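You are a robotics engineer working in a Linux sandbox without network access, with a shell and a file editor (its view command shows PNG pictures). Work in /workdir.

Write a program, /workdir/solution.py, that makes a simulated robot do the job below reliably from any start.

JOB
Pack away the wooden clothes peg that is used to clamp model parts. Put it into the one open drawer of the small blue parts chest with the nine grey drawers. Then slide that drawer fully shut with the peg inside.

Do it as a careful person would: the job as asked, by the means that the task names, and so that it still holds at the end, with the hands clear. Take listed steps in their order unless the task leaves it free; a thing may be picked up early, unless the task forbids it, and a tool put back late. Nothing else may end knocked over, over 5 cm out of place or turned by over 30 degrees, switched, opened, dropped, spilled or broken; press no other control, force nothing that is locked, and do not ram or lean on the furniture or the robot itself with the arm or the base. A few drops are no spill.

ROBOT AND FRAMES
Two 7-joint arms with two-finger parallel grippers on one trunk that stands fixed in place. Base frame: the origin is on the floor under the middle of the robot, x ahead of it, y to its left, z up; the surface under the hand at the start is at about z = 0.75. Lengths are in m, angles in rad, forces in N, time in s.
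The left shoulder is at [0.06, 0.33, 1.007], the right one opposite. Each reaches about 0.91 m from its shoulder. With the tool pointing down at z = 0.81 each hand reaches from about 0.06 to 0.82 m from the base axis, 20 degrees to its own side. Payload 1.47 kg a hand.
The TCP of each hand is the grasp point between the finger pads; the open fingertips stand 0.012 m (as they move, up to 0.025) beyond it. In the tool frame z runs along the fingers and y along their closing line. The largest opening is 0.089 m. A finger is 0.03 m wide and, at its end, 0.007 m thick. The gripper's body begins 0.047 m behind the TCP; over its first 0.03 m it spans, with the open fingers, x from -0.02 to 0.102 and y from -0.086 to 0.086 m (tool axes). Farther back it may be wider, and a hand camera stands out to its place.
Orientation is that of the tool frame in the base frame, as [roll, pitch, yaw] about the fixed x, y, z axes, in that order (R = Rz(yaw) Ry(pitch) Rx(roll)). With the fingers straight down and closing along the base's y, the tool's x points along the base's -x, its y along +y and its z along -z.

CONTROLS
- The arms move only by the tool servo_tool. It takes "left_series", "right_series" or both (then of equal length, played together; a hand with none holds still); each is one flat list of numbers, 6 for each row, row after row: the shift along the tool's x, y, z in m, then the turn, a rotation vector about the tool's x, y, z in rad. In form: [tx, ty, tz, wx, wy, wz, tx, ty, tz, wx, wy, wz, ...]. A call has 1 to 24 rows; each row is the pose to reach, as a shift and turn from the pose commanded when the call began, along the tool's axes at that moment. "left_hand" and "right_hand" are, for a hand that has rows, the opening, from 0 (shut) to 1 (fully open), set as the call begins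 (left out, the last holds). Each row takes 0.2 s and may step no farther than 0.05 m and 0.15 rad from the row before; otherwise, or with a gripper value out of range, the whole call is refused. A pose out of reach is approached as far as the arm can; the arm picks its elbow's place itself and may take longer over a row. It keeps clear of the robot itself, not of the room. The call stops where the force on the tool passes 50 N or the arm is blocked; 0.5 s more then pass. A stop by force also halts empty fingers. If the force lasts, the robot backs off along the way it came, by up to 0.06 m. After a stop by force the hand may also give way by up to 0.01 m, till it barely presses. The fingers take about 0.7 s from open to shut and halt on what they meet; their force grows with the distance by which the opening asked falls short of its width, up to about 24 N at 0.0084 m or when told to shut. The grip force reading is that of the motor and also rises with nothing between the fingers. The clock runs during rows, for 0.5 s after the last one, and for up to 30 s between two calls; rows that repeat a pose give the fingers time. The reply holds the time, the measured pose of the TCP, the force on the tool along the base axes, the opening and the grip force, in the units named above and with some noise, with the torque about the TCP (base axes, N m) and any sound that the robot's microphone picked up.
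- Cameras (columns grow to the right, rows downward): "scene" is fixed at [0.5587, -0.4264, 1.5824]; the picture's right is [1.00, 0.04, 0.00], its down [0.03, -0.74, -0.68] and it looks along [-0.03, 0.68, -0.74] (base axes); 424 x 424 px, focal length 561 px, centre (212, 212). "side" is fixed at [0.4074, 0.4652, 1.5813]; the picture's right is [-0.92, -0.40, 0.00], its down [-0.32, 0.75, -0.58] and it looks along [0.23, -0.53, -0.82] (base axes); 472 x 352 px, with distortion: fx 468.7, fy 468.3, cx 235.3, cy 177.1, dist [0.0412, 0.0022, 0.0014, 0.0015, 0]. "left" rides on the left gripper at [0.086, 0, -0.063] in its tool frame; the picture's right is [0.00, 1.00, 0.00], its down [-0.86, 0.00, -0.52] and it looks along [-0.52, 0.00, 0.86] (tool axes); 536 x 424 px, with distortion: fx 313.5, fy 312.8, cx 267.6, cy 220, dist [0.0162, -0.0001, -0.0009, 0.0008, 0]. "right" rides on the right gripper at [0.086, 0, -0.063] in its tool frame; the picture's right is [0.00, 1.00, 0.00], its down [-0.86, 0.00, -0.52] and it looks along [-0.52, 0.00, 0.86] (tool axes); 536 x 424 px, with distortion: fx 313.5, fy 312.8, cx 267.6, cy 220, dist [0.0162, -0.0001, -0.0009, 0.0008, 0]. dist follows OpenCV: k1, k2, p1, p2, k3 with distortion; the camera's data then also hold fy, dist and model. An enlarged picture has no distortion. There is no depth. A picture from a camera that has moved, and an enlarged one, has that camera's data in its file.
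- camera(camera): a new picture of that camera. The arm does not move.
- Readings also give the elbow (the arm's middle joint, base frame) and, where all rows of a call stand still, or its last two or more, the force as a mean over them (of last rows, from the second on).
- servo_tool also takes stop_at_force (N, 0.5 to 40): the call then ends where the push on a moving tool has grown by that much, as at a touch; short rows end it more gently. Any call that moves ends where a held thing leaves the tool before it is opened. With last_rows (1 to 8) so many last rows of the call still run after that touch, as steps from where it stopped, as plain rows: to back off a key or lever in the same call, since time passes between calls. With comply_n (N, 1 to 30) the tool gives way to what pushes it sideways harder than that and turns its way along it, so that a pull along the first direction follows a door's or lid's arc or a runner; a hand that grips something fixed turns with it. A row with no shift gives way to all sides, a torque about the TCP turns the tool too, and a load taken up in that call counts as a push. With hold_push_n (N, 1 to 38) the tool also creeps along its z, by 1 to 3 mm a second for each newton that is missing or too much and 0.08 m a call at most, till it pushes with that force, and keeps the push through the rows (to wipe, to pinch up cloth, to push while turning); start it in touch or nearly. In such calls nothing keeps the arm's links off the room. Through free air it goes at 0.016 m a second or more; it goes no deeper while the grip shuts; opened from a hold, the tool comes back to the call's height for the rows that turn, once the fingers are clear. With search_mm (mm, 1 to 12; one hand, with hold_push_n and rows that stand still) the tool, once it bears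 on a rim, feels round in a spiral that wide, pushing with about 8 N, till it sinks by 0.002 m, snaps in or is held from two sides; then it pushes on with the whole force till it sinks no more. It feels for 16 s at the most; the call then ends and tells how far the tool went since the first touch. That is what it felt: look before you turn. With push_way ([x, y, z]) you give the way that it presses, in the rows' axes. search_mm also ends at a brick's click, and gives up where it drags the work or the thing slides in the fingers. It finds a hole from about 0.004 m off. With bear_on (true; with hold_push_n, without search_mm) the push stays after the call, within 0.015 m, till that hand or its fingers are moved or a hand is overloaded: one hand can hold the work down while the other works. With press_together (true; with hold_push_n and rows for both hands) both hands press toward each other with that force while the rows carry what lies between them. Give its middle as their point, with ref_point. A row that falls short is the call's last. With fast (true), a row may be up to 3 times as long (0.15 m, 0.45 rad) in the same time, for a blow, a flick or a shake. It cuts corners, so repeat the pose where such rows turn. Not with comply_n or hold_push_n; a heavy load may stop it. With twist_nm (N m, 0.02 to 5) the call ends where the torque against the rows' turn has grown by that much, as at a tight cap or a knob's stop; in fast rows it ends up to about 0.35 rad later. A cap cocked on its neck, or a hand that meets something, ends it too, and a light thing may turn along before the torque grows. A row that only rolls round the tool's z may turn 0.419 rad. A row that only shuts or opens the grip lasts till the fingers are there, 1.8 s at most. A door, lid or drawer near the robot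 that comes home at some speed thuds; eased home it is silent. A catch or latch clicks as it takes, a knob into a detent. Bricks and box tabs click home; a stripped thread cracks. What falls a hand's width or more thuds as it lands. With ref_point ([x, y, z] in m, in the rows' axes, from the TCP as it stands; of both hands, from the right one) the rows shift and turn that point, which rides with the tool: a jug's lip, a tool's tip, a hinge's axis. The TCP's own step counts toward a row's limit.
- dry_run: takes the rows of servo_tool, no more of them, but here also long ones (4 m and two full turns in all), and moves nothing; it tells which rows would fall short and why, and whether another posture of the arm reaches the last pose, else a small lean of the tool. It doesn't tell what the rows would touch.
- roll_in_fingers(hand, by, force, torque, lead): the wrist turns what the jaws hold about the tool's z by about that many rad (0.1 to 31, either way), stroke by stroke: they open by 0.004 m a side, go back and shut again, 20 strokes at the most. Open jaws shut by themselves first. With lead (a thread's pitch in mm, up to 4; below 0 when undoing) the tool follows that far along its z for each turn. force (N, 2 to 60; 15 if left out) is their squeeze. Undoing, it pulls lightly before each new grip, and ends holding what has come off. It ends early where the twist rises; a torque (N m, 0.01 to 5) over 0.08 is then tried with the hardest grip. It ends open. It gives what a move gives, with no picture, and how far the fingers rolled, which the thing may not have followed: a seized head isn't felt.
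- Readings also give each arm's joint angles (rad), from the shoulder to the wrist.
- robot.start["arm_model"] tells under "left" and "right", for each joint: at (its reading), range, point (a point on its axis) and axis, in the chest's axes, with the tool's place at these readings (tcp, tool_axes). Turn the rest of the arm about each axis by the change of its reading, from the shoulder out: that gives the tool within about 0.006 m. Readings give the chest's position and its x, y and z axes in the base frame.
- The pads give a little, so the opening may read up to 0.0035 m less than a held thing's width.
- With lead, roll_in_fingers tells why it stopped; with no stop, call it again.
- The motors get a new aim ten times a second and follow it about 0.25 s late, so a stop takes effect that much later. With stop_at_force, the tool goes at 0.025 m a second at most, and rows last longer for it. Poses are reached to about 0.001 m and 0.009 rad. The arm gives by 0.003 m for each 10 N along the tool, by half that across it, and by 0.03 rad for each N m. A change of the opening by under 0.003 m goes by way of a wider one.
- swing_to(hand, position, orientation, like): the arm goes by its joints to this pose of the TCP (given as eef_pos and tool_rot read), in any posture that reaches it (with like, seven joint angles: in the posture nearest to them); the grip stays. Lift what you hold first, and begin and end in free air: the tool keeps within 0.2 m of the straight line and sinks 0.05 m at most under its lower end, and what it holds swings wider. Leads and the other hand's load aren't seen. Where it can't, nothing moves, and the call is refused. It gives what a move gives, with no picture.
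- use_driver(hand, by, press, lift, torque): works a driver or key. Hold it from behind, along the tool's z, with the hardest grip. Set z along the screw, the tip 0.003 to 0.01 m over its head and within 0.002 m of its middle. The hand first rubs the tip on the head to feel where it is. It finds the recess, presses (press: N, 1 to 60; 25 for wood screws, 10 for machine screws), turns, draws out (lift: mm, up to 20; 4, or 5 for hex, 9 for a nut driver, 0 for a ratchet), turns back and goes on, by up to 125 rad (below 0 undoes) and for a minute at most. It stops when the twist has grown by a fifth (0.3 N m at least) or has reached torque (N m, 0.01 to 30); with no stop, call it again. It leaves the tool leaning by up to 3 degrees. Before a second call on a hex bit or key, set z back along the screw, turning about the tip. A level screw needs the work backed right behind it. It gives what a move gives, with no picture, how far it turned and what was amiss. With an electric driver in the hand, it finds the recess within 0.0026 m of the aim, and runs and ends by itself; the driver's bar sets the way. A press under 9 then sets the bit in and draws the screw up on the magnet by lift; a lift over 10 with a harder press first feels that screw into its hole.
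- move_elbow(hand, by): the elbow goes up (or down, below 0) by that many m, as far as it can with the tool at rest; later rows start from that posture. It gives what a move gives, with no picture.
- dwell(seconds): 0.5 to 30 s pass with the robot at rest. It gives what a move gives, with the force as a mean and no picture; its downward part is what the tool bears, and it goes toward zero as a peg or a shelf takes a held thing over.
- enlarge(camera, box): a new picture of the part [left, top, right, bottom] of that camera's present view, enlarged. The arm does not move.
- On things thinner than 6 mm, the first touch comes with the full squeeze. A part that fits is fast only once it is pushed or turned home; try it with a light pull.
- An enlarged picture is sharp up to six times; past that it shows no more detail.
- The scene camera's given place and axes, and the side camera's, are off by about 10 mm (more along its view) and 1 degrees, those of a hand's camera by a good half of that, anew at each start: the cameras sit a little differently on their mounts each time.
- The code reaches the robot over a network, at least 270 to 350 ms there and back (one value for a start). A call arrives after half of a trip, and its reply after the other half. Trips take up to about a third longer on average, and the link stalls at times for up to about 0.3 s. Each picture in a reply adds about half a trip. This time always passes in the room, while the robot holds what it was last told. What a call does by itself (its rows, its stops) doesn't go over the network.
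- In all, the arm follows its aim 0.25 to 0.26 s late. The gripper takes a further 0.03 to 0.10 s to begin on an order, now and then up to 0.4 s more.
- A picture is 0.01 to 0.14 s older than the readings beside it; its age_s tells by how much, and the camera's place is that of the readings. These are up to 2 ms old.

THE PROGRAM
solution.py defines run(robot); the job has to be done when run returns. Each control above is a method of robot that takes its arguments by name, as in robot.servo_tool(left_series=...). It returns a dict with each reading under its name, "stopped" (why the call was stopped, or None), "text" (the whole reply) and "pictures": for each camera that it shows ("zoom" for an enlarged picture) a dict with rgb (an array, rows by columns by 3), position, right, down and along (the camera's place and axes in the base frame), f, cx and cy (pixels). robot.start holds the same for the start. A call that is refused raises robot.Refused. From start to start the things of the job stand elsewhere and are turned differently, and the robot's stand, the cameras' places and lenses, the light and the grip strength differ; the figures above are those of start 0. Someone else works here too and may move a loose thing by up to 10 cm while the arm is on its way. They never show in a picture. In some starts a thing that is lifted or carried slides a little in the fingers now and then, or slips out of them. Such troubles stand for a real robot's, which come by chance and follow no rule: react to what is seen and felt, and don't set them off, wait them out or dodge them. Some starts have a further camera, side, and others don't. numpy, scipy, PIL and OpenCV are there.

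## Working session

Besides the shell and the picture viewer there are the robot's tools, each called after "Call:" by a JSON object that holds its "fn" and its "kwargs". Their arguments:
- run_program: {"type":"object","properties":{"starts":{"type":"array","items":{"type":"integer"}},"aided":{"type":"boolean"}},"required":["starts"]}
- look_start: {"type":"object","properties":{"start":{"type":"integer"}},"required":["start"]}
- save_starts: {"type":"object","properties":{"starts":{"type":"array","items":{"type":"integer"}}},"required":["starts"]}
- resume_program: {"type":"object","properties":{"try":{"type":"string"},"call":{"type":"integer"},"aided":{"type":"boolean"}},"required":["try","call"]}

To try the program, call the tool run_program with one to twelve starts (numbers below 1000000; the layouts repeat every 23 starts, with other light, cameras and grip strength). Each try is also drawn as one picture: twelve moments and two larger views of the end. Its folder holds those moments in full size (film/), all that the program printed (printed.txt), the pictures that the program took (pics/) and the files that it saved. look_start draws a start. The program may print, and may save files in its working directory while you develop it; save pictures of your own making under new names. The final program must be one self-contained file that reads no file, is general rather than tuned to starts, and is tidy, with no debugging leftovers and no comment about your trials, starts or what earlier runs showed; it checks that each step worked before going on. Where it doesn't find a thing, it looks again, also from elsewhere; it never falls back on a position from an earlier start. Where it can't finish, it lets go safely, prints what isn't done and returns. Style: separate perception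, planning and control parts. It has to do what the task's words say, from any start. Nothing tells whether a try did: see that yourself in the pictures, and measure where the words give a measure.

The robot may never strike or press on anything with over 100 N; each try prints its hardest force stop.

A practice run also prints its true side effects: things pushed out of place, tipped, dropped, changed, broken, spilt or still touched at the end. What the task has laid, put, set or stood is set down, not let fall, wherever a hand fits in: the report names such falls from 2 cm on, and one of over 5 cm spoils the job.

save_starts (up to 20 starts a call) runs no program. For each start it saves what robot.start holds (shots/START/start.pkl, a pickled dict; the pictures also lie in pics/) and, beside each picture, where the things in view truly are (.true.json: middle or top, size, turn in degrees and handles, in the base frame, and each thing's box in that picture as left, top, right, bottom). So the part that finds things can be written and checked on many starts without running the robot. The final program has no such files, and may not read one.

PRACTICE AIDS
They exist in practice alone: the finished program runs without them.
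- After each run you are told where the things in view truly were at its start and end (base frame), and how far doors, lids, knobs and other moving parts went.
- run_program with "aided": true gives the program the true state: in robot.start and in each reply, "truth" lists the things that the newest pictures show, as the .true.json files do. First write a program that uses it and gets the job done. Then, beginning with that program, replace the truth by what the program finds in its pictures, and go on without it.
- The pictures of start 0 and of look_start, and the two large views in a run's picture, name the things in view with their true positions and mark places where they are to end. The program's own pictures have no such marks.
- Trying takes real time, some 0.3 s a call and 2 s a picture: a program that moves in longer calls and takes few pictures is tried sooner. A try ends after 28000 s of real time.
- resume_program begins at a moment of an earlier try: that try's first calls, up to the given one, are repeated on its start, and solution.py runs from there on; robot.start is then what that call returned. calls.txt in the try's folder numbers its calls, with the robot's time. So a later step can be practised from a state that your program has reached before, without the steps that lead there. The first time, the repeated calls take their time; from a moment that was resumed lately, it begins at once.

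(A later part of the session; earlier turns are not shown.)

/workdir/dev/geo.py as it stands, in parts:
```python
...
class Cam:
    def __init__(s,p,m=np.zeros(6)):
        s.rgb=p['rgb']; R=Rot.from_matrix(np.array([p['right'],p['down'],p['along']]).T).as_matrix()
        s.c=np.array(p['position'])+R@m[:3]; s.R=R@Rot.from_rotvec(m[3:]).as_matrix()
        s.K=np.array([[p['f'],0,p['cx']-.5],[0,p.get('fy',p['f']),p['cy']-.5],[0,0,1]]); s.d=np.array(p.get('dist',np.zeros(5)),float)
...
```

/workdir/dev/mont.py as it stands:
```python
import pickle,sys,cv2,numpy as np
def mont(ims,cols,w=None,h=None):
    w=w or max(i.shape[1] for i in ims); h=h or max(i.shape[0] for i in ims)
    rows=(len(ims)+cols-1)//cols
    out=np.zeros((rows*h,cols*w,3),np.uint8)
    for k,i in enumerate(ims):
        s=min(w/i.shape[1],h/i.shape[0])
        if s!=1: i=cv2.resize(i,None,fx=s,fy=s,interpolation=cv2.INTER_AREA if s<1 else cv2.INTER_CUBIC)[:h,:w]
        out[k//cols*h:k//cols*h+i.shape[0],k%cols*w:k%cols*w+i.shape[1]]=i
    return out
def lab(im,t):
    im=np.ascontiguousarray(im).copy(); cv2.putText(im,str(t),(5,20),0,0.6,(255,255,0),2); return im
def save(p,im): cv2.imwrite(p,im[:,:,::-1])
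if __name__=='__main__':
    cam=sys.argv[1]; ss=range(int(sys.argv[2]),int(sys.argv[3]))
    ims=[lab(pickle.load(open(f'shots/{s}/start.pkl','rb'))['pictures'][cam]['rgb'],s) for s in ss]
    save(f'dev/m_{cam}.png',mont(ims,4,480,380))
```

View /workdir/dev/a.png

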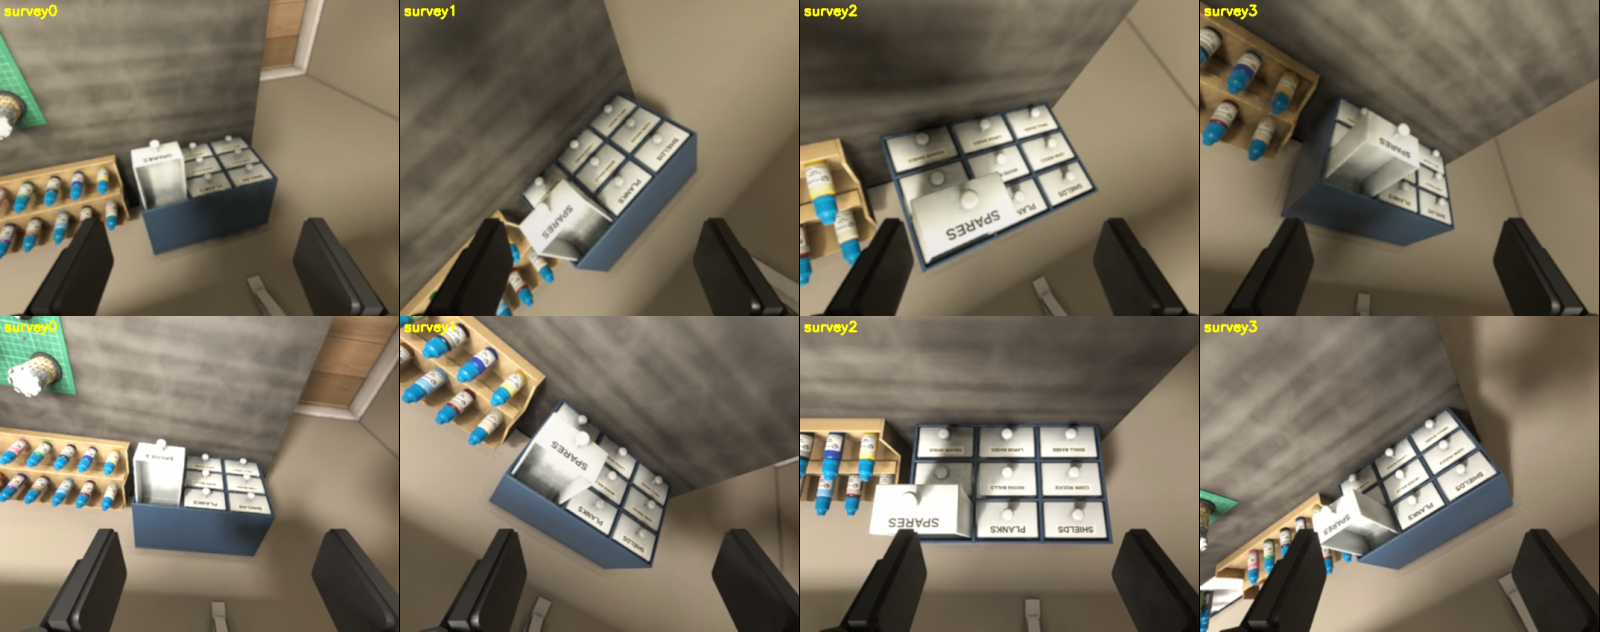

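```bash
mkdir -p /workdir/dev/parts; cd /workdir; cat > dev/parts/0_head.py <<'E'
"""Put the clothes peg into the open drawer of the parts chest and slide the drawer shut.

Perception finds the chest, the peg and the things around it with a hand camera, which it
calibrates on the chest. Planning turns these into hand poses that keep clear of the room.
Control moves the arms. The job at the end of the file strings the steps together.

Lengths are in metres, angles in degrees. A pose is a 4 x 4 matrix in the base frame. The
chest's frame lies on the desk under the middle of its front: x into it, y left, z up.
"""
import itertools
from dataclasses import dataclass, replace

import cv2
import numpy as np
from scipy.optimize import least_squares
from scipy.spatial import cKDTree
from scipy.spatial.transform import Rotation

# ======================================================================================
# Sizes of things and shared geometry
# ======================================================================================

DESK_Z = 0.75
PEG_LENGTH, PEG_WIDTH, PEG_HEIGHT = 0.072, 0.012, 0.010
CHEST_DEPTH, CHEST_WIDTH, CHEST_HEIGHT = 0.134, 0.250, 0.160
DRAWER_WIDTH, DRAWER_HEIGHT = 0.074, 0.044
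DRAWER_WALL, DRAWER_FLOOR = 0.003, 0.004
DRAWER_CELLS = [(y, z) for z in (0.027, 0.079, 0.131) for y in (-0.082, 0.0, 0.082)]
KNOB_LENGTH, KNOB_RADIUS, KNOB_DROP = 0.019, 0.008, 0.005

X, Y, Z = np.eye(3)


def turn(axis, degrees):
    return Rotation.from_rotvec(np.radians(degrees) * np.asarray(axis)).as_matrix()


def make_pose(position, rotation):
    pose = np.eye(4)
    pose[:3, :3], pose[:3, 3] = rotation, position
    return pose


def shifted(pose, shift):
    return make_pose(pose[:3, 3] + shift, pose[:3, :3])


def place(pose, points):
    """Points given in the frame of a pose, in the frame that the pose is given in."""
    return np.asarray(points) @ pose[:3, :3].T + pose[:3, 3]


def relative(pose, points):
    """The inverse of place."""
    return (np.asarray(points) - pose[:3, 3]) @ pose[:3, :3]


@dataclass(frozen=True)
class Chest:
    origin: np.ndarray
    yaw: float
    cell: tuple = None  # middle (y, z) of the open drawer's front
    pull: float = 0.0  # how far that drawer stands out

    @property
    def pose(self):
        return make_pose(self.origin, turn(Z, self.yaw))

    @property
    def inward(self):
        return turn(Z, self.yaw) @ X

    def drawer_box(self):
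        """Low and high corner of the part of the drawer that stands out, in the chest's frame."""
        y, z = self.cell
        return (np.array([-self.pull, y - DRAWER_WIDTH / 2, z - DRAWER_HEIGHT / 2]),
                np.array([0.0, y + DRAWER_WIDTH / 2, z + DRAWER_HEIGHT / 2]))


@dataclass(frozen=True)
class Peg:
    centre: np.ndarray
    yaw: float

    @property
    def axis(self):
        return turn(Z, self.yaw) @ X


E
cat > dev/parts/1_chest.py <<'E'
# ======================================================================================
# Perception
# ======================================================================================

class View:
    """A picture without lens distortion, and the pose of the camera that took it."""

    def __init__(self, picture, mount=np.zeros(6)):
        self.matrix = np.array([[picture["f"], 0, picture["cx"] - 0.5],
                                [0, picture.get("fy", picture["f"]), picture["cy"] - 0.5],
                                [0, 0, 1]])
        rgb = np.asarray(picture["rgb"], np.float32)
        if "dist" in picture:
            maps = cv2.initUndistortRectifyMap(self.matrix, np.asarray(picture["dist"], float), None,
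                                               self.matrix, rgb.shape[1::-1], cv2.CV_32FC1)
            rgb = cv2.remap(rgb, *maps, cv2.INTER_CUBIC, borderMode=cv2.BORDER_REPLICATE)
        self.rgb = rgb.clip(0, 255)
        self.grey = self.rgb.mean(axis=2)
        axes = np.column_stack([picture["right"], picture["down"], picture["along"]])
        self.reported = make_pose(picture["position"], Rotation.from_matrix(axes).as_matrix())
        self.set_mount(mount)

    def set_mount(self, mount):
        """Correct the reported pose by a shift and a rotation vector in the camera's axes."""
        self.pose = self.reported @ make_pose(mount[:3], Rotation.from_rotvec(mount[3:]).as_matrix())

    def project(self, points):
        seen = relative(self.pose, points) @ self.matrix.T
        return seen[..., :2] / np.maximum(seen[..., 2:], 1e-3)

    def contains(self, pixels, border=2):
        size = np.array(self.grey.shape[::-1])
        return ((pixels >= border) & (pixels < size - border)).all(axis=-1)

    def on_plane(self, pixels, height):
        """Where the rays through these pixels meet the level plane at this height."""
        rays = np.c_[pixels, np.ones(len(pixels))] @ np.linalg.inv(self.matrix).T @ self.pose[:3, :3].T
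        return self.pose[:3, 3] + rays * ((height - self.pose[2, 3]) / rays[:, 2:])

    def rectify(self, image, corner, column_step, row_step, size):
        """The image as it lies on a flat grid in space; 0 where the picture doesn't reach."""
        grid = np.column_stack([column_step, row_step, corner - self.pose[:3, 3]])
        homography = self.matrix @ self.pose[:3, :3].T @ grid
        return cv2.warpPerspective(image, homography, size, flags=cv2.INTER_LINEAR | cv2.WARP_INVERSE_MAP)


def sample(image, pixels):
    pixels = pixels.astype(np.float32)
    return cv2.remap(image, pixels[..., 0], pixels[..., 1], cv2.INTER_LINEAR, borderMode=cv2.BORDER_REPLICATE)


# ---- The chest -----------------------------------------------------------------------

FRONT_STEP, FRONT_MARGIN = 0.002, 0.015


def front_pattern():
    """The chest's front as light drawers in a dark frame; columns run along y, rows along z."""
    y, z = np.meshgrid(np.arange(-CHEST_WIDTH / 2 - FRONT_MARGIN, CHEST_WIDTH / 2 + FRONT_MARGIN, FRONT_STEP),
                       np.arange(-FRONT_MARGIN, CHEST_HEIGHT + FRONT_MARGIN, FRONT_STEP))
    pattern = np.where((abs(y) < CHEST_WIDTH / 2) & (z > 0), -1.0, -0.5)
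    for cell_y, cell_z in DRAWER_CELLS:
        inside = np.minimum(DRAWER_WIDTH / 2 - abs(y - cell_y), DRAWER_HEIGHT / 2 - abs(z - cell_z))
        pattern += 2 * np.clip(inside / FRONT_STEP + 0.5, 0, 1)
    return cv2.GaussianBlur(pattern.astype(np.float32), (0, 0), 1.0)


def match_front(view, guesses, slack_y, slack_z):
    """Slide the front's pattern over the picture in the plane of each guess: (best fit, chest)."""
    red, _, blue = cv2.split(np.log(view.rgb + 15))
    lightness = np.maximum(red - 2 * np.maximum(blue - red, 0) - np.median(red), -0.7)
    pattern = front_pattern()
    pad_y, pad_z = round(slack_y / FRONT_STEP), round(slack_z / FRONT_STEP)
    size = (pattern.shape[1] + 2 * pad_y, pattern.shape[0] + 2 * pad_z)
    best = (-1.0, None)
    for guess in guesses:
        across, up = guess.pose[:3, 1] * FRONT_STEP, Z * FRONT_STEP
        corner = place(guess.pose, [0, -CHEST_WIDTH / 2 - FRONT_MARGIN, -FRONT_MARGIN])
        strip = view.rectify(lightness, corner - pad_y * across - pad_z * up, across, up, size)
        _, fit, _, (column, row) = cv2.minMaxLoc(cv2.matchTemplate(strip, pattern, cv2.TM_CCOEFF_NORMED))
        if fit > best[0]:
            best = (fit, replace(guess, origin=guess.origin + (column - pad_y) * across + (row - pad_z) * up))
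    return best


def spot_chest(views):
    """Search the desk ahead for the chest; its rough place, or None."""
    guesses = [Chest(np.array([x, 0.0, DESK_Z]), yaw)
               for yaw in range(-30, 31, 6) for x in np.arange(0.5, 1.05, 0.015)]
    fit, chest = max((match_front(view, guesses, 0.5, 0.012) for view in views), key=lambda match: match[0])
    return chest if fit > 0.45 else None


def front_outline(cell, pull):
    """Points on the border of a drawer's front, the border's direction and the way into the front."""
    half = np.array([0, DRAWER_WIDTH, DRAWER_HEIGHT]) / 2
    points, along, inward = [], [], []
    for side, way, count in ((Y, Z, 6), (-Y, Z, 6), (Z, Y, 9), (-Z, Y, 9)):
        for part in np.linspace(-0.85, 0.85, count):
            points.append([-pull, *cell] + (side + part * way) * half)
            along.append(way)
            inward.append(-side)
    return np.array([points, along, inward])


def hidden_by_drawer(view, chest, points):
    """Which points, given in the chest's frame, lie behind the open drawer."""
    low, high = chest.drawer_box()
    eye = relative(chest.pose, view.pose[:3, 3])
    rays = points - eye + 1e-9
    near, far = (low - 0.004 - eye) / rays, (high + 0.004 - eye) / rays
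    return np.minimum(near, far).max(axis=1) < np.maximum(near, far).min(axis=1).clip(max=1)


def edge_profiles(view, chest, outline, offsets):
    """Pixels and normals of an outline, and the rise in brightness at offsets along the normals."""
    points, along, inward = outline
    pixels, ahead, inside = (view.project(place(chest.pose, points + 1e-3 * way)) for way in (0, along, inward))
    normals = (ahead - pixels)[:, ::-1] * [1, -1]
    normals *= np.sign((normals * (inside - pixels)).sum(axis=1))[:, None]
    normals /= np.linalg.norm(normals, axis=1, keepdims=True) + 1e-9
    spots = pixels[:, None] + offsets[:, None] * normals[:, None]
    rise = sample(view.grey, spots + normals[:, None]) - sample(view.grey, spots - normals[:, None])
    return pixels, normals, rise * view.contains(spots).all(axis=1)[:, None]


def find_edges(view, chest, outline, reach):
    """The points of an outline whose edge shows within reach pixels, with its pixels and normals."""
    offsets = np.arange(-reach, reach + 0.01, 0.5)
    pixels, normals, rise = edge_profiles(view, chest, outline, offsets)
    rows, peak = np.arange(len(rise)), rise[:, 1:-1].argmax(axis=1) + 1
    before, top, after = rise[rows, peak - 1], rise[rows, peak], rise[rows, peak + 1]
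    clear = (top > 15) & (top >= before) & (top >= after)
    found = offsets[peak] + 0.25 * (after - before) / np.maximum(2 * top - before - after, 1e-3)
    return outline[0][clear], (pixels + found[:, None] * normals)[clear], normals[clear]


def shut_drawer_edges(view, chest, reach):
    outline = np.concatenate([front_outline(cell, 0.0) for cell in DRAWER_CELLS if cell != chest.cell], axis=1)
    if chest.cell:
        outline = outline[:, ~hidden_by_drawer(view, chest, outline[0])]
    return find_edges(view, chest, outline, reach)


def adjust(views, chest, mount, matches, free_mount):
    """Move the chest, and the camera on its mount if free, so that the points meet their edges."""
    def unpack(values):
        moved = replace(chest, origin=values[:3], yaw=values[3])
        return moved, values[4:] if free_mount else mount

    def misfit(values):
        moved, trial = unpack(values)
        parts = [[(moved.origin[2] - DESK_Z) / 0.002], trial / np.repeat([0.02, 0.03], 3)]
        for view, (points, pixels, normals) in zip(views, matches):
            view.set_mount(trial)
            parts.append(((view.project(place(moved.pose, points)) - pixels) * normals).sum(axis=1))
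        return np.concatenate(parts)

    start = np.r_[chest.origin, chest.yaw, mount if free_mount else []]
    values = least_squares(misfit, start, loss="soft_l1", f_scale=0.4, x_scale="jac").x
    return (*unpack(values), misfit(values)[7:])


def drawer_support(views, chest):
    """How plainly the pictures show the drawer's front where the chest says it is, from 0 to 1."""
    outline = front_outline(chest.cell, chest.pull)
    rises = [edge_profiles(view, chest, outline, np.zeros(1))[2] for view in views]
    return np.tanh(np.maximum(np.concatenate(rises), 0) / 60).mean()


def measure_pull(views, chest):
    """The chest with the distance that its drawer stands out as the pictures show it."""
    return max((replace(chest, pull=pull) for pull in np.arange(-0.004, 0.125, 0.0005)),
               key=lambda trial: drawer_support(views, trial))


def fit_chest(views, rough, mount=None):
    """The chest's exact place, its open drawer and the camera's mount error, or None.

    With a mount given, the camera is taken as calibrated and the open drawer as known."""
    free_mount = mount is None
    mount = np.zeros(6) if free_mount else mount
    corners = np.array([[0, y, z] for y in (-0.1, 0.1) for z in (0.02, 0.14)] * 2)
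    matches = []
    for view in views:
        guesses = [replace(rough, origin=rough.origin + rough.inward * depth, yaw=rough.yaw + yaw)
                   for depth in np.arange(-0.04, 0.041, 0.005) for yaw in (-6, -3, 0, 3, 6)]
        _, seen = match_front(view, guesses, 0.035, 0.026)
        matches.append((corners, view.project(place(seen.pose, corners)), np.repeat(np.eye(2), 4, axis=0)))
    chest, mount, _ = adjust(views, rough, mount, matches, free_mount)
    for reach in (4.0, 2.5, 2.0):
        matches = [shut_drawer_edges(view, chest, reach) for view in views]
        chest, mount, misfit = adjust(views, chest, mount, matches, free_mount)
        if chest.cell is None:
            chest = max((replace(chest, cell=cell, pull=pull)
                         for cell in DRAWER_CELLS for pull in np.arange(0.04, 0.125, 0.002)),
                        key=lambda trial: drawer_support(views, trial))
    chest = measure_pull(views, chest)
    if min(len(match[0]) for match in matches) < 50 or np.median(abs(misfit)) > 0.6:
        return None
    return chest, mount


E
cat > dev/lib.py <<'E'
import glob,pickle,json,sys,time,os
sys.path.insert(0,'/workdir/dev')
from mont import mont,lab,save
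exec(compile(''.join(open(f).read() for f in sorted(glob.glob('/workdir/dev/parts/[0-8]*.py'))),'parts','exec'))
np.set_printoptions(precision=4,suppress=True,linewidth=170)
def start(s):
    d=pickle.load(open(f'/workdir/shots/{s}/start.pkl','rb')); T={}
    for f in glob.glob(f'/workdir/shots/{s}/pics/*.true.json'):
        for t in json.load(open(f))['things']: T[t['name']]=t
    return d,T
def true_chest(T):
    c=T['spares drawer']['centre']; return Chest(np.array([c[0]+0.028,c[1]+0.082,0.75]),0.,DRAWER_CELLS[6],0.09)
E
cat > dev/t.py <<'E'
from lib import *
g=[Chest(np.array([x, 0.0, DESK_Z]), yaw) for yaw in range(-30, 31, 6) for x in np.arange(0.5, 1.05, 0.015)]
for s in range(40):
    d,T=start(s); tc=true_chest(T); o=[];t=time.time()
    for c in ('left','right'):
        f,ch=match_front(View(d['pictures'][c]),g,0.5,0.012); o.append('%.2f %s %d'%(f,((ch.origin-tc.origin)*1000).round().astype(int),ch.yaw))
    print(s,*o,sep=' | ',end='\n' if s%2 else '   ||   ')
print(time.time()-t)
E
python3 dev/t.py
```

```text
0 | 1.00 [484 276   0] -30 | 1.00 [-172  352    6] -6   ||   1 | 0.73 [1 5 8] 0 | 1.00 [-334  384    8] 6
2 | 0.73 [-4 -3 -6] 0 | 1.00 [-255  424    0] -6   ||   3 | 0.95 [469 250  10] -30 | 1.00 [-247  352    6] -6
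4 | 0.73 [ 1 -7 -4] 0 | 1.00 [-395  357   -8] 12   ||   5 | 0.74 [ 1 11  8] 0 | 1.00 [-348  322    4] 6
6 | 0.72 [-14   5   4] 0 | 1.00 [-239  401    8] 0   ||   7 | 1.00 [433 324   0] -30 | 1.00 [-238  355    2] -12
8 | 0.78 [-14  -1   2] 0 | 1.00 [-346  355    8] 6   ||   9 | 0.75 [-4 -9  2] 0 | 1.00 [-319  387   10] 0
10 | 0.74 [ 16 -13   6] 0 | 1.00 [-334  432    6] 6   ||   11 | 0.70 [ 1 -9 -6] 0 | 1.00 [-299  397    2] 0
12 | 0.75 [ 1  1 -6] 0 | 1.00 [-232  348    8] -6   ||   13 | 1.00 [457 331  12] -30 | 1.00 [-202  396    6] -6
14 | 0.74 [ 1 -5  4] 0 | 1.00 [-247  350   12] -6   ||   15 | 0.75 [-14  -1   8] 0 | 1.00 [-239  375    4] 0
16 | 0.74 [-14  -7   6] 0 | 1.00 [-254  405   10] 0   ||   17 | 0.75 [ 1  3 12] 0 | 1.00 [-330  395    2] 6
18 | 0.73 [ 1  1 -2] 0 | 0.98 [-403  344   -4] 12   ||   19 | 0.75 [ 1 -3  4] 0 | 1.00 [-299  395    4] 0
20 | 0.84 [16  7 -4] 0 | 1.00 [-321  402   -2] 6   ||   21 | 0.80 [1 3 0] 0 | 1.00 [-218  438    4] -6
22 | 0.74 [ 1 -3 -2] 0 | 1.00 [-138  380    6] -12   ||   23 | 0.74 [ 1 -1 -8] 0 | 1.00 [-233  342    8] -6
24 | 0.75 [1 1 2] 0 | 1.00 [-347  364    8] 6   ||   25 | 0.80 [-4 11  0] 0 | 1.00 [-118  389    0] -18
26 | 0.74 [ 1  5 -6] 0 | 1.00 [-333  322    4] 6   ||   27 | 0.74 [ 1 11 -4] 0 | 1.00 [-219  378    2] -6
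28 | 0.87 [484 276  12] -30 | 1.00 [-349  330    6] 6   ||   29 | 0.74 [  1   1 -10] 0 | 1.00 [463 315  10] -30
30 | 0.76 [-4 -3  0] 0 | 1.00 [-233  382   12] -12   ||   31 | 0.72 [ 1  5 -6] 0 | 0.98 [-383  369   10] 12
32 | 0.75 [-4 -3  4] 0 | 1.00 [-334  397    8] 0   ||   33 | 0.72 [ 1 -3  4] 0 | 1.00 [-299  421   10] 0
34 | 0.76 [ 1  9 -8] 0 | 1.00 [-190  349    8] -12   ||   35 | 0.74 [1 3 6] 0 | 1.00 [-184  325   -4] -12
36 | 0.73 [-14  -9   0] 0 | 1.00 [-235  374    6] -6   ||   37 | 0.75 [ 1 -3 -6] 0 | 1.00 [-396  311    2] 12
38 | 1.00 [458 333   8] -30 | 1.00 [-233  394    8] -6   ||   39 | 0.77 [16  1 -6] 0 | 1.00 [-349  376    2] 6
4.346625328063965
```

```bash
cd /workdir; ls dev dev/parts runs | head -100; cat dev/parts/0_head.py; cat dev/lib.py
```

```text
dev:
a.png
b.png
exp2.py
exp3.py
explore_lib.py
geo.py
lib.py
m0.npy
m_left.png
m_right.png
m_scene.png
m_side.png
mont.py
parts
patch.py
summ.py
t.py

dev/parts:
0_head.py
1_chest.py

runs:
003_start0
004_start0
005_start0
006_start13
006_start7
007_start11
007_start14
007_start16
007_start19
007_start2
007_start5
007_start6
007_start8
"""Put the clothes peg into the open drawer of the parts chest and slide the drawer shut.

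Perception finds the chest, the peg and the things around it with a hand camera, which it
calibrates on the chest. Planning turns these into hand poses that keep clear of the room.
Control moves the arms. The job at the end of the file strings the steps together.

Lengths are in metres, angles in degrees. A pose is a 4 x 4 matrix in the base frame. The
chest's frame lies on the desk under the middle of its front: x into it, y left, z up.
"""
import itertools
from dataclasses import dataclass, replace

import cv2
import numpy as np
from scipy.optimize import least_squares
from scipy.spatial import cKDTree
from scipy.spatial.transform import Rotation

# ======================================================================================
# Sizes of things and shared geometry
# ======================================================================================

DESK_Z = 0.75
PEG_LENGTH, PEG_WIDTH, PEG_HEIGHT = 0.072, 0.012, 0.010
CHEST_DEPTH, CHEST_WIDTH, CHEST_HEIGHT = 0.134, 0.250, 0.160
DRAWER_WIDTH, DRAWER_HEIGHT = 0.074, 0.044
DRAWER_WALL, DRAWER_FLOOR = 0.003, 0.004
DRAWER_CELLS = [(y, z) for z in (0.027, 0.079, 0.131) for y in (-0.082, 0.0, 0.082)]
KNOB_LENGTH, KNOB_RADIUS, KNOB_DROP = 0.019, 0.008, 0.005

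X, Y, Z = np.eye(3)


def turn(axis, degrees):
    return Rotation.from_rotvec(np.radians(degrees) * np.asarray(axis)).as_matrix()


def make_pose(position, rotation):
    pose = np.eye(4)
    pose[:3, :3], pose[:3, 3] = rotation, position
    return pose


def shifted(pose, shift):
    return make_pose(pose[:3, 3] + shift, pose[:3, :3])


def place(pose, points):
    """Points given in the frame of a pose, in the frame that the pose is given in."""
    return np.asarray(points) @ pose[:3, :3].T + pose[:3, 3]


def relative(pose, points):
    """The inverse of place."""
    return (np.asarray(points) - pose[:3, 3]) @ pose[:3, :3]


@dataclass(frozen=True)
class Chest:
    origin: np.ndarray
    yaw: float
    cell: tuple = None  # middle (y, z) of the open drawer's front
    pull: float = 0.0  # how far that drawer stands out

    @property
    def pose(self):
        return make_pose(self.origin, turn(Z, self.yaw))

    @property
    def inward(self):
        return turn(Z, self.yaw) @ X

    def drawer_box(self):
        """Low and high corner of the part of the drawer that stands out, in the chest's frame."""
        y, z = self.cell
        return (np.array([-self.pull, y - DRAWER_WIDTH / 2, z - DRAWER_HEIGHT / 2]),
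                np.array([0.0, y + DRAWER_WIDTH / 2, z + DRAWER_HEIGHT / 2]))


@dataclass(frozen=True)
class Peg:
    centre: np.ndarray
    yaw: float

    @property
    def axis(self):
        return turn(Z, self.yaw) @ X


import glob,pickle,json,sys,time,os
sys.path.insert(0,'/workdir/dev')
from mont import mont,lab,save
exec(compile(''.join(open(f).read() for f in sorted(glob.glob('/workdir/dev/parts/[0-8]*.py'))),'parts','exec'))
np.set_printoptions(precision=4,suppress=True,linewidth=170)
def start(s):
    d=pickle.load(open(f'/workdir/shots/{s}/start.pkl','rb')); T={}
    for f in glob.glob(f'/workdir/shots/{s}/pics/*.true.json'):
        for t in json.load(open(f))['things']: T[t['name']]=t
    return d,T
def true_chest(T):
    c=T['spares drawer']['centre']; return Chest(np.array([c[0]+0.028,c[1]+0.082,0.75]),0.,DRAWER_CELLS[6],0.09)
```

```bash
cd /workdir; cat dev/parts/1_chest.py; cat dev/t.py
```

```text
# ======================================================================================
# Perception
# ======================================================================================

class View:
    """A picture without lens distortion, and the pose of the camera that took it."""

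    def __init__(self, picture, mount=np.zeros(6)):
        self.matrix = np.array([[picture["f"], 0, picture["cx"] - 0.5],
                                [0, picture.get("fy", picture["f"]), picture["cy"] - 0.5],
                                [0, 0, 1]])
        rgb = np.asarray(picture["rgb"], np.float32)
        if "dist" in picture:
            maps = cv2.initUndistortRectifyMap(self.matrix, np.asarray(picture["dist"], float), None,
                                               self.matrix, rgb.shape[1::-1], cv2.CV_32FC1)
            rgb = cv2.remap(rgb, *maps, cv2.INTER_CUBIC, borderMode=cv2.BORDER_REPLICATE)
        self.rgb = rgb.clip(0, 255)
        self.grey = self.rgb.mean(axis=2)
        axes = np.column_stack([picture["right"], picture["down"], picture["along"]])
        self.reported = make_pose(picture["position"], Rotation.from_matrix(axes).as_matrix())
        self.set_mount(mount)

    def set_mount(self, mount):
        """Correct the reported pose by a shift and a rotation vector in the camera's axes."""
        self.pose = self.reported @ make_pose(mount[:3], Rotation.from_rotvec(mount[3:]).as_matrix())

    def project(self, points):
        seen = relative(self.pose, points) @ self.matrix.T
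        return seen[..., :2] / np.maximum(seen[..., 2:], 1e-3)

    def contains(self, pixels, border=2):
        size = np.array(self.grey.shape[::-1])
        return ((pixels >= border) & (pixels < size - border)).all(axis=-1)

    def on_plane(self, pixels, height):
        """Where the rays through these pixels meet the level plane at this height."""
        rays = np.c_[pixels, np.ones(len(pixels))] @ np.linalg.inv(self.matrix).T @ self.pose[:3, :3].T
        return self.pose[:3, 3] + rays * ((height - self.pose[2, 3]) / rays[:, 2:])

    def rectify(self, image, corner, column_step, row_step, size):
        """The image as it lies on a flat grid in space; 0 where the picture doesn't reach."""
        grid = np.column_stack([column_step, row_step, corner - self.pose[:3, 3]])
        homography = self.matrix @ self.pose[:3, :3].T @ grid
        return cv2.warpPerspective(image, homography, size, flags=cv2.INTER_LINEAR | cv2.WARP_INVERSE_MAP)


def sample(image, pixels):
    pixels = pixels.astype(np.float32)
    return cv2.remap(image, pixels[..., 0], pixels[..., 1], cv2.INTER_LINEAR, borderMode=cv2.BORDER_REPLICATE)


# ---- The chest -----------------------------------------------------------------------

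FRONT_STEP, FRONT_MARGIN = 0.002, 0.015


def front_pattern():
    """The chest's front as light drawers in a dark frame; columns run along y, rows along z."""
    y, z = np.meshgrid(np.arange(-CHEST_WIDTH / 2 - FRONT_MARGIN, CHEST_WIDTH / 2 + FRONT_MARGIN, FRONT_STEP),
                       np.arange(-FRONT_MARGIN, CHEST_HEIGHT + FRONT_MARGIN, FRONT_STEP))
    pattern = np.where((abs(y) < CHEST_WIDTH / 2) & (z > 0), -1.0, -0.5)
    for cell_y, cell_z in DRAWER_CELLS:
        inside = np.minimum(DRAWER_WIDTH / 2 - abs(y - cell_y), DRAWER_HEIGHT / 2 - abs(z - cell_z))
        pattern += 2 * np.clip(inside / FRONT_STEP + 0.5, 0, 1)
    return cv2.GaussianBlur(pattern.astype(np.float32), (0, 0), 1.0)


def match_front(view, guesses, slack_y, slack_z):
    """Slide the front's pattern over the picture in the plane of each guess: (best fit, chest)."""
    red, _, blue = cv2.split(np.log(view.rgb + 15))
    lightness = np.maximum(red - 2 * np.maximum(blue - red, 0) - np.median(red), -0.7)
    pattern = front_pattern()
    pad_y, pad_z = round(slack_y / FRONT_STEP), round(slack_z / FRONT_STEP)
    size = (pattern.shape[1] + 2 * pad_y, pattern.shape[0] + 2 * pad_z)
    best = (-1.0, None)
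    for guess in guesses:
        across, up = guess.pose[:3, 1] * FRONT_STEP, Z * FRONT_STEP
        corner = place(guess.pose, [0, -CHEST_WIDTH / 2 - FRONT_MARGIN, -FRONT_MARGIN])
        strip = view.rectify(lightness, corner - pad_y * across - pad_z * up, across, up, size)
        _, fit, _, (column, row) = cv2.minMaxLoc(cv2.matchTemplate(strip, pattern, cv2.TM_CCOEFF_NORMED))
        if fit > best[0]:
            best = (fit, replace(guess, origin=guess.origin + (column - pad_y) * across + (row - pad_z) * up))
    return best


def spot_chest(views):
    """Search the desk ahead for the chest; its rough place, or None."""
    guesses = [Chest(np.array([x, 0.0, DESK_Z]), yaw)
               for yaw in range(-30, 31, 6) for x in np.arange(0.5, 1.05, 0.015)]
    fit, chest = max((match_front(view, guesses, 0.5, 0.012) for view in views), key=lambda match: match[0])
    return chest if fit > 0.45 else None


def front_outline(cell, pull):
    """Points on the border of a drawer's front, the border's direction and the way into the front."""
    half = np.array([0, DRAWER_WIDTH, DRAWER_HEIGHT]) / 2
    points, along, inward = [], [], []
    for side, way, count in ((Y, Z, 6), (-Y, Z, 6), (Z, Y, 9), (-Z, Y, 9)):
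        for part in np.linspace(-0.85, 0.85, count):
            points.append([-pull, *cell] + (side + part * way) * half)
            along.append(way)
            inward.append(-side)
    return np.array([points, along, inward])


def hidden_by_drawer(view, chest, points):
    """Which points, given in the chest's frame, lie behind the open drawer."""
    low, high = chest.drawer_box()
    eye = relative(chest.pose, view.pose[:3, 3])
    rays = points - eye + 1e-9
    near, far = (low - 0.004 - eye) / rays, (high + 0.004 - eye) / rays
    return np.minimum(near, far).max(axis=1) < np.maximum(near, far).min(axis=1).clip(max=1)


def edge_profiles(view, chest, outline, offsets):
    """Pixels and normals of an outline, and the rise in brightness at offsets along the normals."""
    points, along, inward = outline
    pixels, ahead, inside = (view.project(place(chest.pose, points + 1e-3 * way)) for way in (0, along, inward))
    normals = (ahead - pixels)[:, ::-1] * [1, -1]
    normals *= np.sign((normals * (inside - pixels)).sum(axis=1))[:, None]
    normals /= np.linalg.norm(normals, axis=1, keepdims=True) + 1e-9
    spots = pixels[:, None] + offsets[:, None] * normals[:, None]
    rise = sample(view.grey, spots + normals[:, None]) - sample(view.grey, spots - normals[:, None])
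    return pixels, normals, rise * view.contains(spots).all(axis=1)[:, None]


def find_edges(view, chest, outline, reach):
    """The points of an outline whose edge shows within reach pixels, with its pixels and normals."""
    offsets = np.arange(-reach, reach + 0.01, 0.5)
    pixels, normals, rise = edge_profiles(view, chest, outline, offsets)
    rows, peak = np.arange(len(rise)), rise[:, 1:-1].argmax(axis=1) + 1
    before, top, after = rise[rows, peak - 1], rise[rows, peak], rise[rows, peak + 1]
    clear = (top > 15) & (top >= before) & (top >= after)
    found = offsets[peak] + 0.25 * (after - before) / np.maximum(2 * top - before - after, 1e-3)
    return outline[0][clear], (pixels + found[:, None] * normals)[clear], normals[clear]


def shut_drawer_edges(view, chest, reach):
    outline = np.concatenate([front_outline(cell, 0.0) for cell in DRAWER_CELLS if cell != chest.cell], axis=1)
    if chest.cell:
        outline = outline[:, ~hidden_by_drawer(view, chest, outline[0])]
    return find_edges(view, chest, outline, reach)


def adjust(views, chest, mount, matches, free_mount):
    """Move the chest, and the camera on its mount if free, so that the points meet their edges."""
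    def unpack(values):
        moved = replace(chest, origin=values[:3], yaw=values[3])
        return moved, values[4:] if free_mount else mount

    def misfit(values):
        moved, trial = unpack(values)
        parts = [[(moved.origin[2] - DESK_Z) / 0.002], trial / np.repeat([0.02, 0.03], 3)]
        for view, (points, pixels, normals) in zip(views, matches):
            view.set_mount(trial)
            parts.append(((view.project(place(moved.pose, points)) - pixels) * normals).sum(axis=1))
        return np.concatenate(parts)

    start = np.r_[chest.origin, chest.yaw, mount if free_mount else []]
    values = least_squares(misfit, start, loss="soft_l1", f_scale=0.4, x_scale="jac").x
    return (*unpack(values), misfit(values)[7:])


def drawer_support(views, chest):
    """How plainly the pictures show the drawer's front where the chest says it is, from 0 to 1."""
    outline = front_outline(chest.cell, chest.pull)
    rises = [edge_profiles(view, chest, outline, np.zeros(1))[2] for view in views]
    return np.tanh(np.maximum(np.concatenate(rises), 0) / 60).mean()


def measure_pull(views, chest):
    """The chest with the distance that its drawer stands out as the pictures show it."""
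    return max((replace(chest, pull=pull) for pull in np.arange(-0.004, 0.125, 0.0005)),
               key=lambda trial: drawer_support(views, trial))


def fit_chest(views, rough, mount=None):
    """The chest's exact place, its open drawer and the camera's mount error, or None.

    With a mount given, the camera is taken as calibrated and the open drawer as known."""
    free_mount = mount is None
    mount = np.zeros(6) if free_mount else mount
    corners = np.array([[0, y, z] for y in (-0.1, 0.1) for z in (0.02, 0.14)] * 2)
    matches = []
    for view in views:
        guesses = [replace(rough, origin=rough.origin + rough.inward * depth, yaw=rough.yaw + yaw)
                   for depth in np.arange(-0.04, 0.041, 0.005) for yaw in (-6, -3, 0, 3, 6)]
        _, seen = match_front(view, guesses, 0.035, 0.026)
        matches.append((corners, view.project(place(seen.pose, corners)), np.repeat(np.eye(2), 4, axis=0)))
    chest, mount, _ = adjust(views, rough, mount, matches, free_mount)
    for reach in (4.0, 2.5, 2.0):
        matches = [shut_drawer_edges(view, chest, reach) for view in views]
        chest, mount, misfit = adjust(views, chest, mount, matches, free_mount)
        if chest.cell is None:
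            chest = max((replace(chest, cell=cell, pull=pull)
                         for cell in DRAWER_CELLS for pull in np.arange(0.04, 0.125, 0.002)),
                        key=lambda trial: drawer_support(views, trial))
    chest = measure_pull(views, chest)
    if min(len(match[0]) for match in matches) < 50 or np.median(abs(misfit)) > 0.6:
        return None
    return chest, mount


from lib import *
g=[Chest(np.array([x, 0.0, DESK_Z]), yaw) for yaw in range(-30, 31, 6) for x in np.arange(0.5, 1.05, 0.015)]
for s in range(40):
    d,T=start(s); tc=true_chest(T); o=[];t=time.time()
    for c in ('left','right'):
        f,ch=match_front(View(d['pictures'][c]),g,0.5,0.012); o.append('%.2f %s %d'%(f,((ch.origin-tc.origin)*1000).round().astype(int),ch.yaw))
    print(s,*o,sep=' | ',end='\n' if s%2 else '   ||   ')
print(time.time()-t)
```

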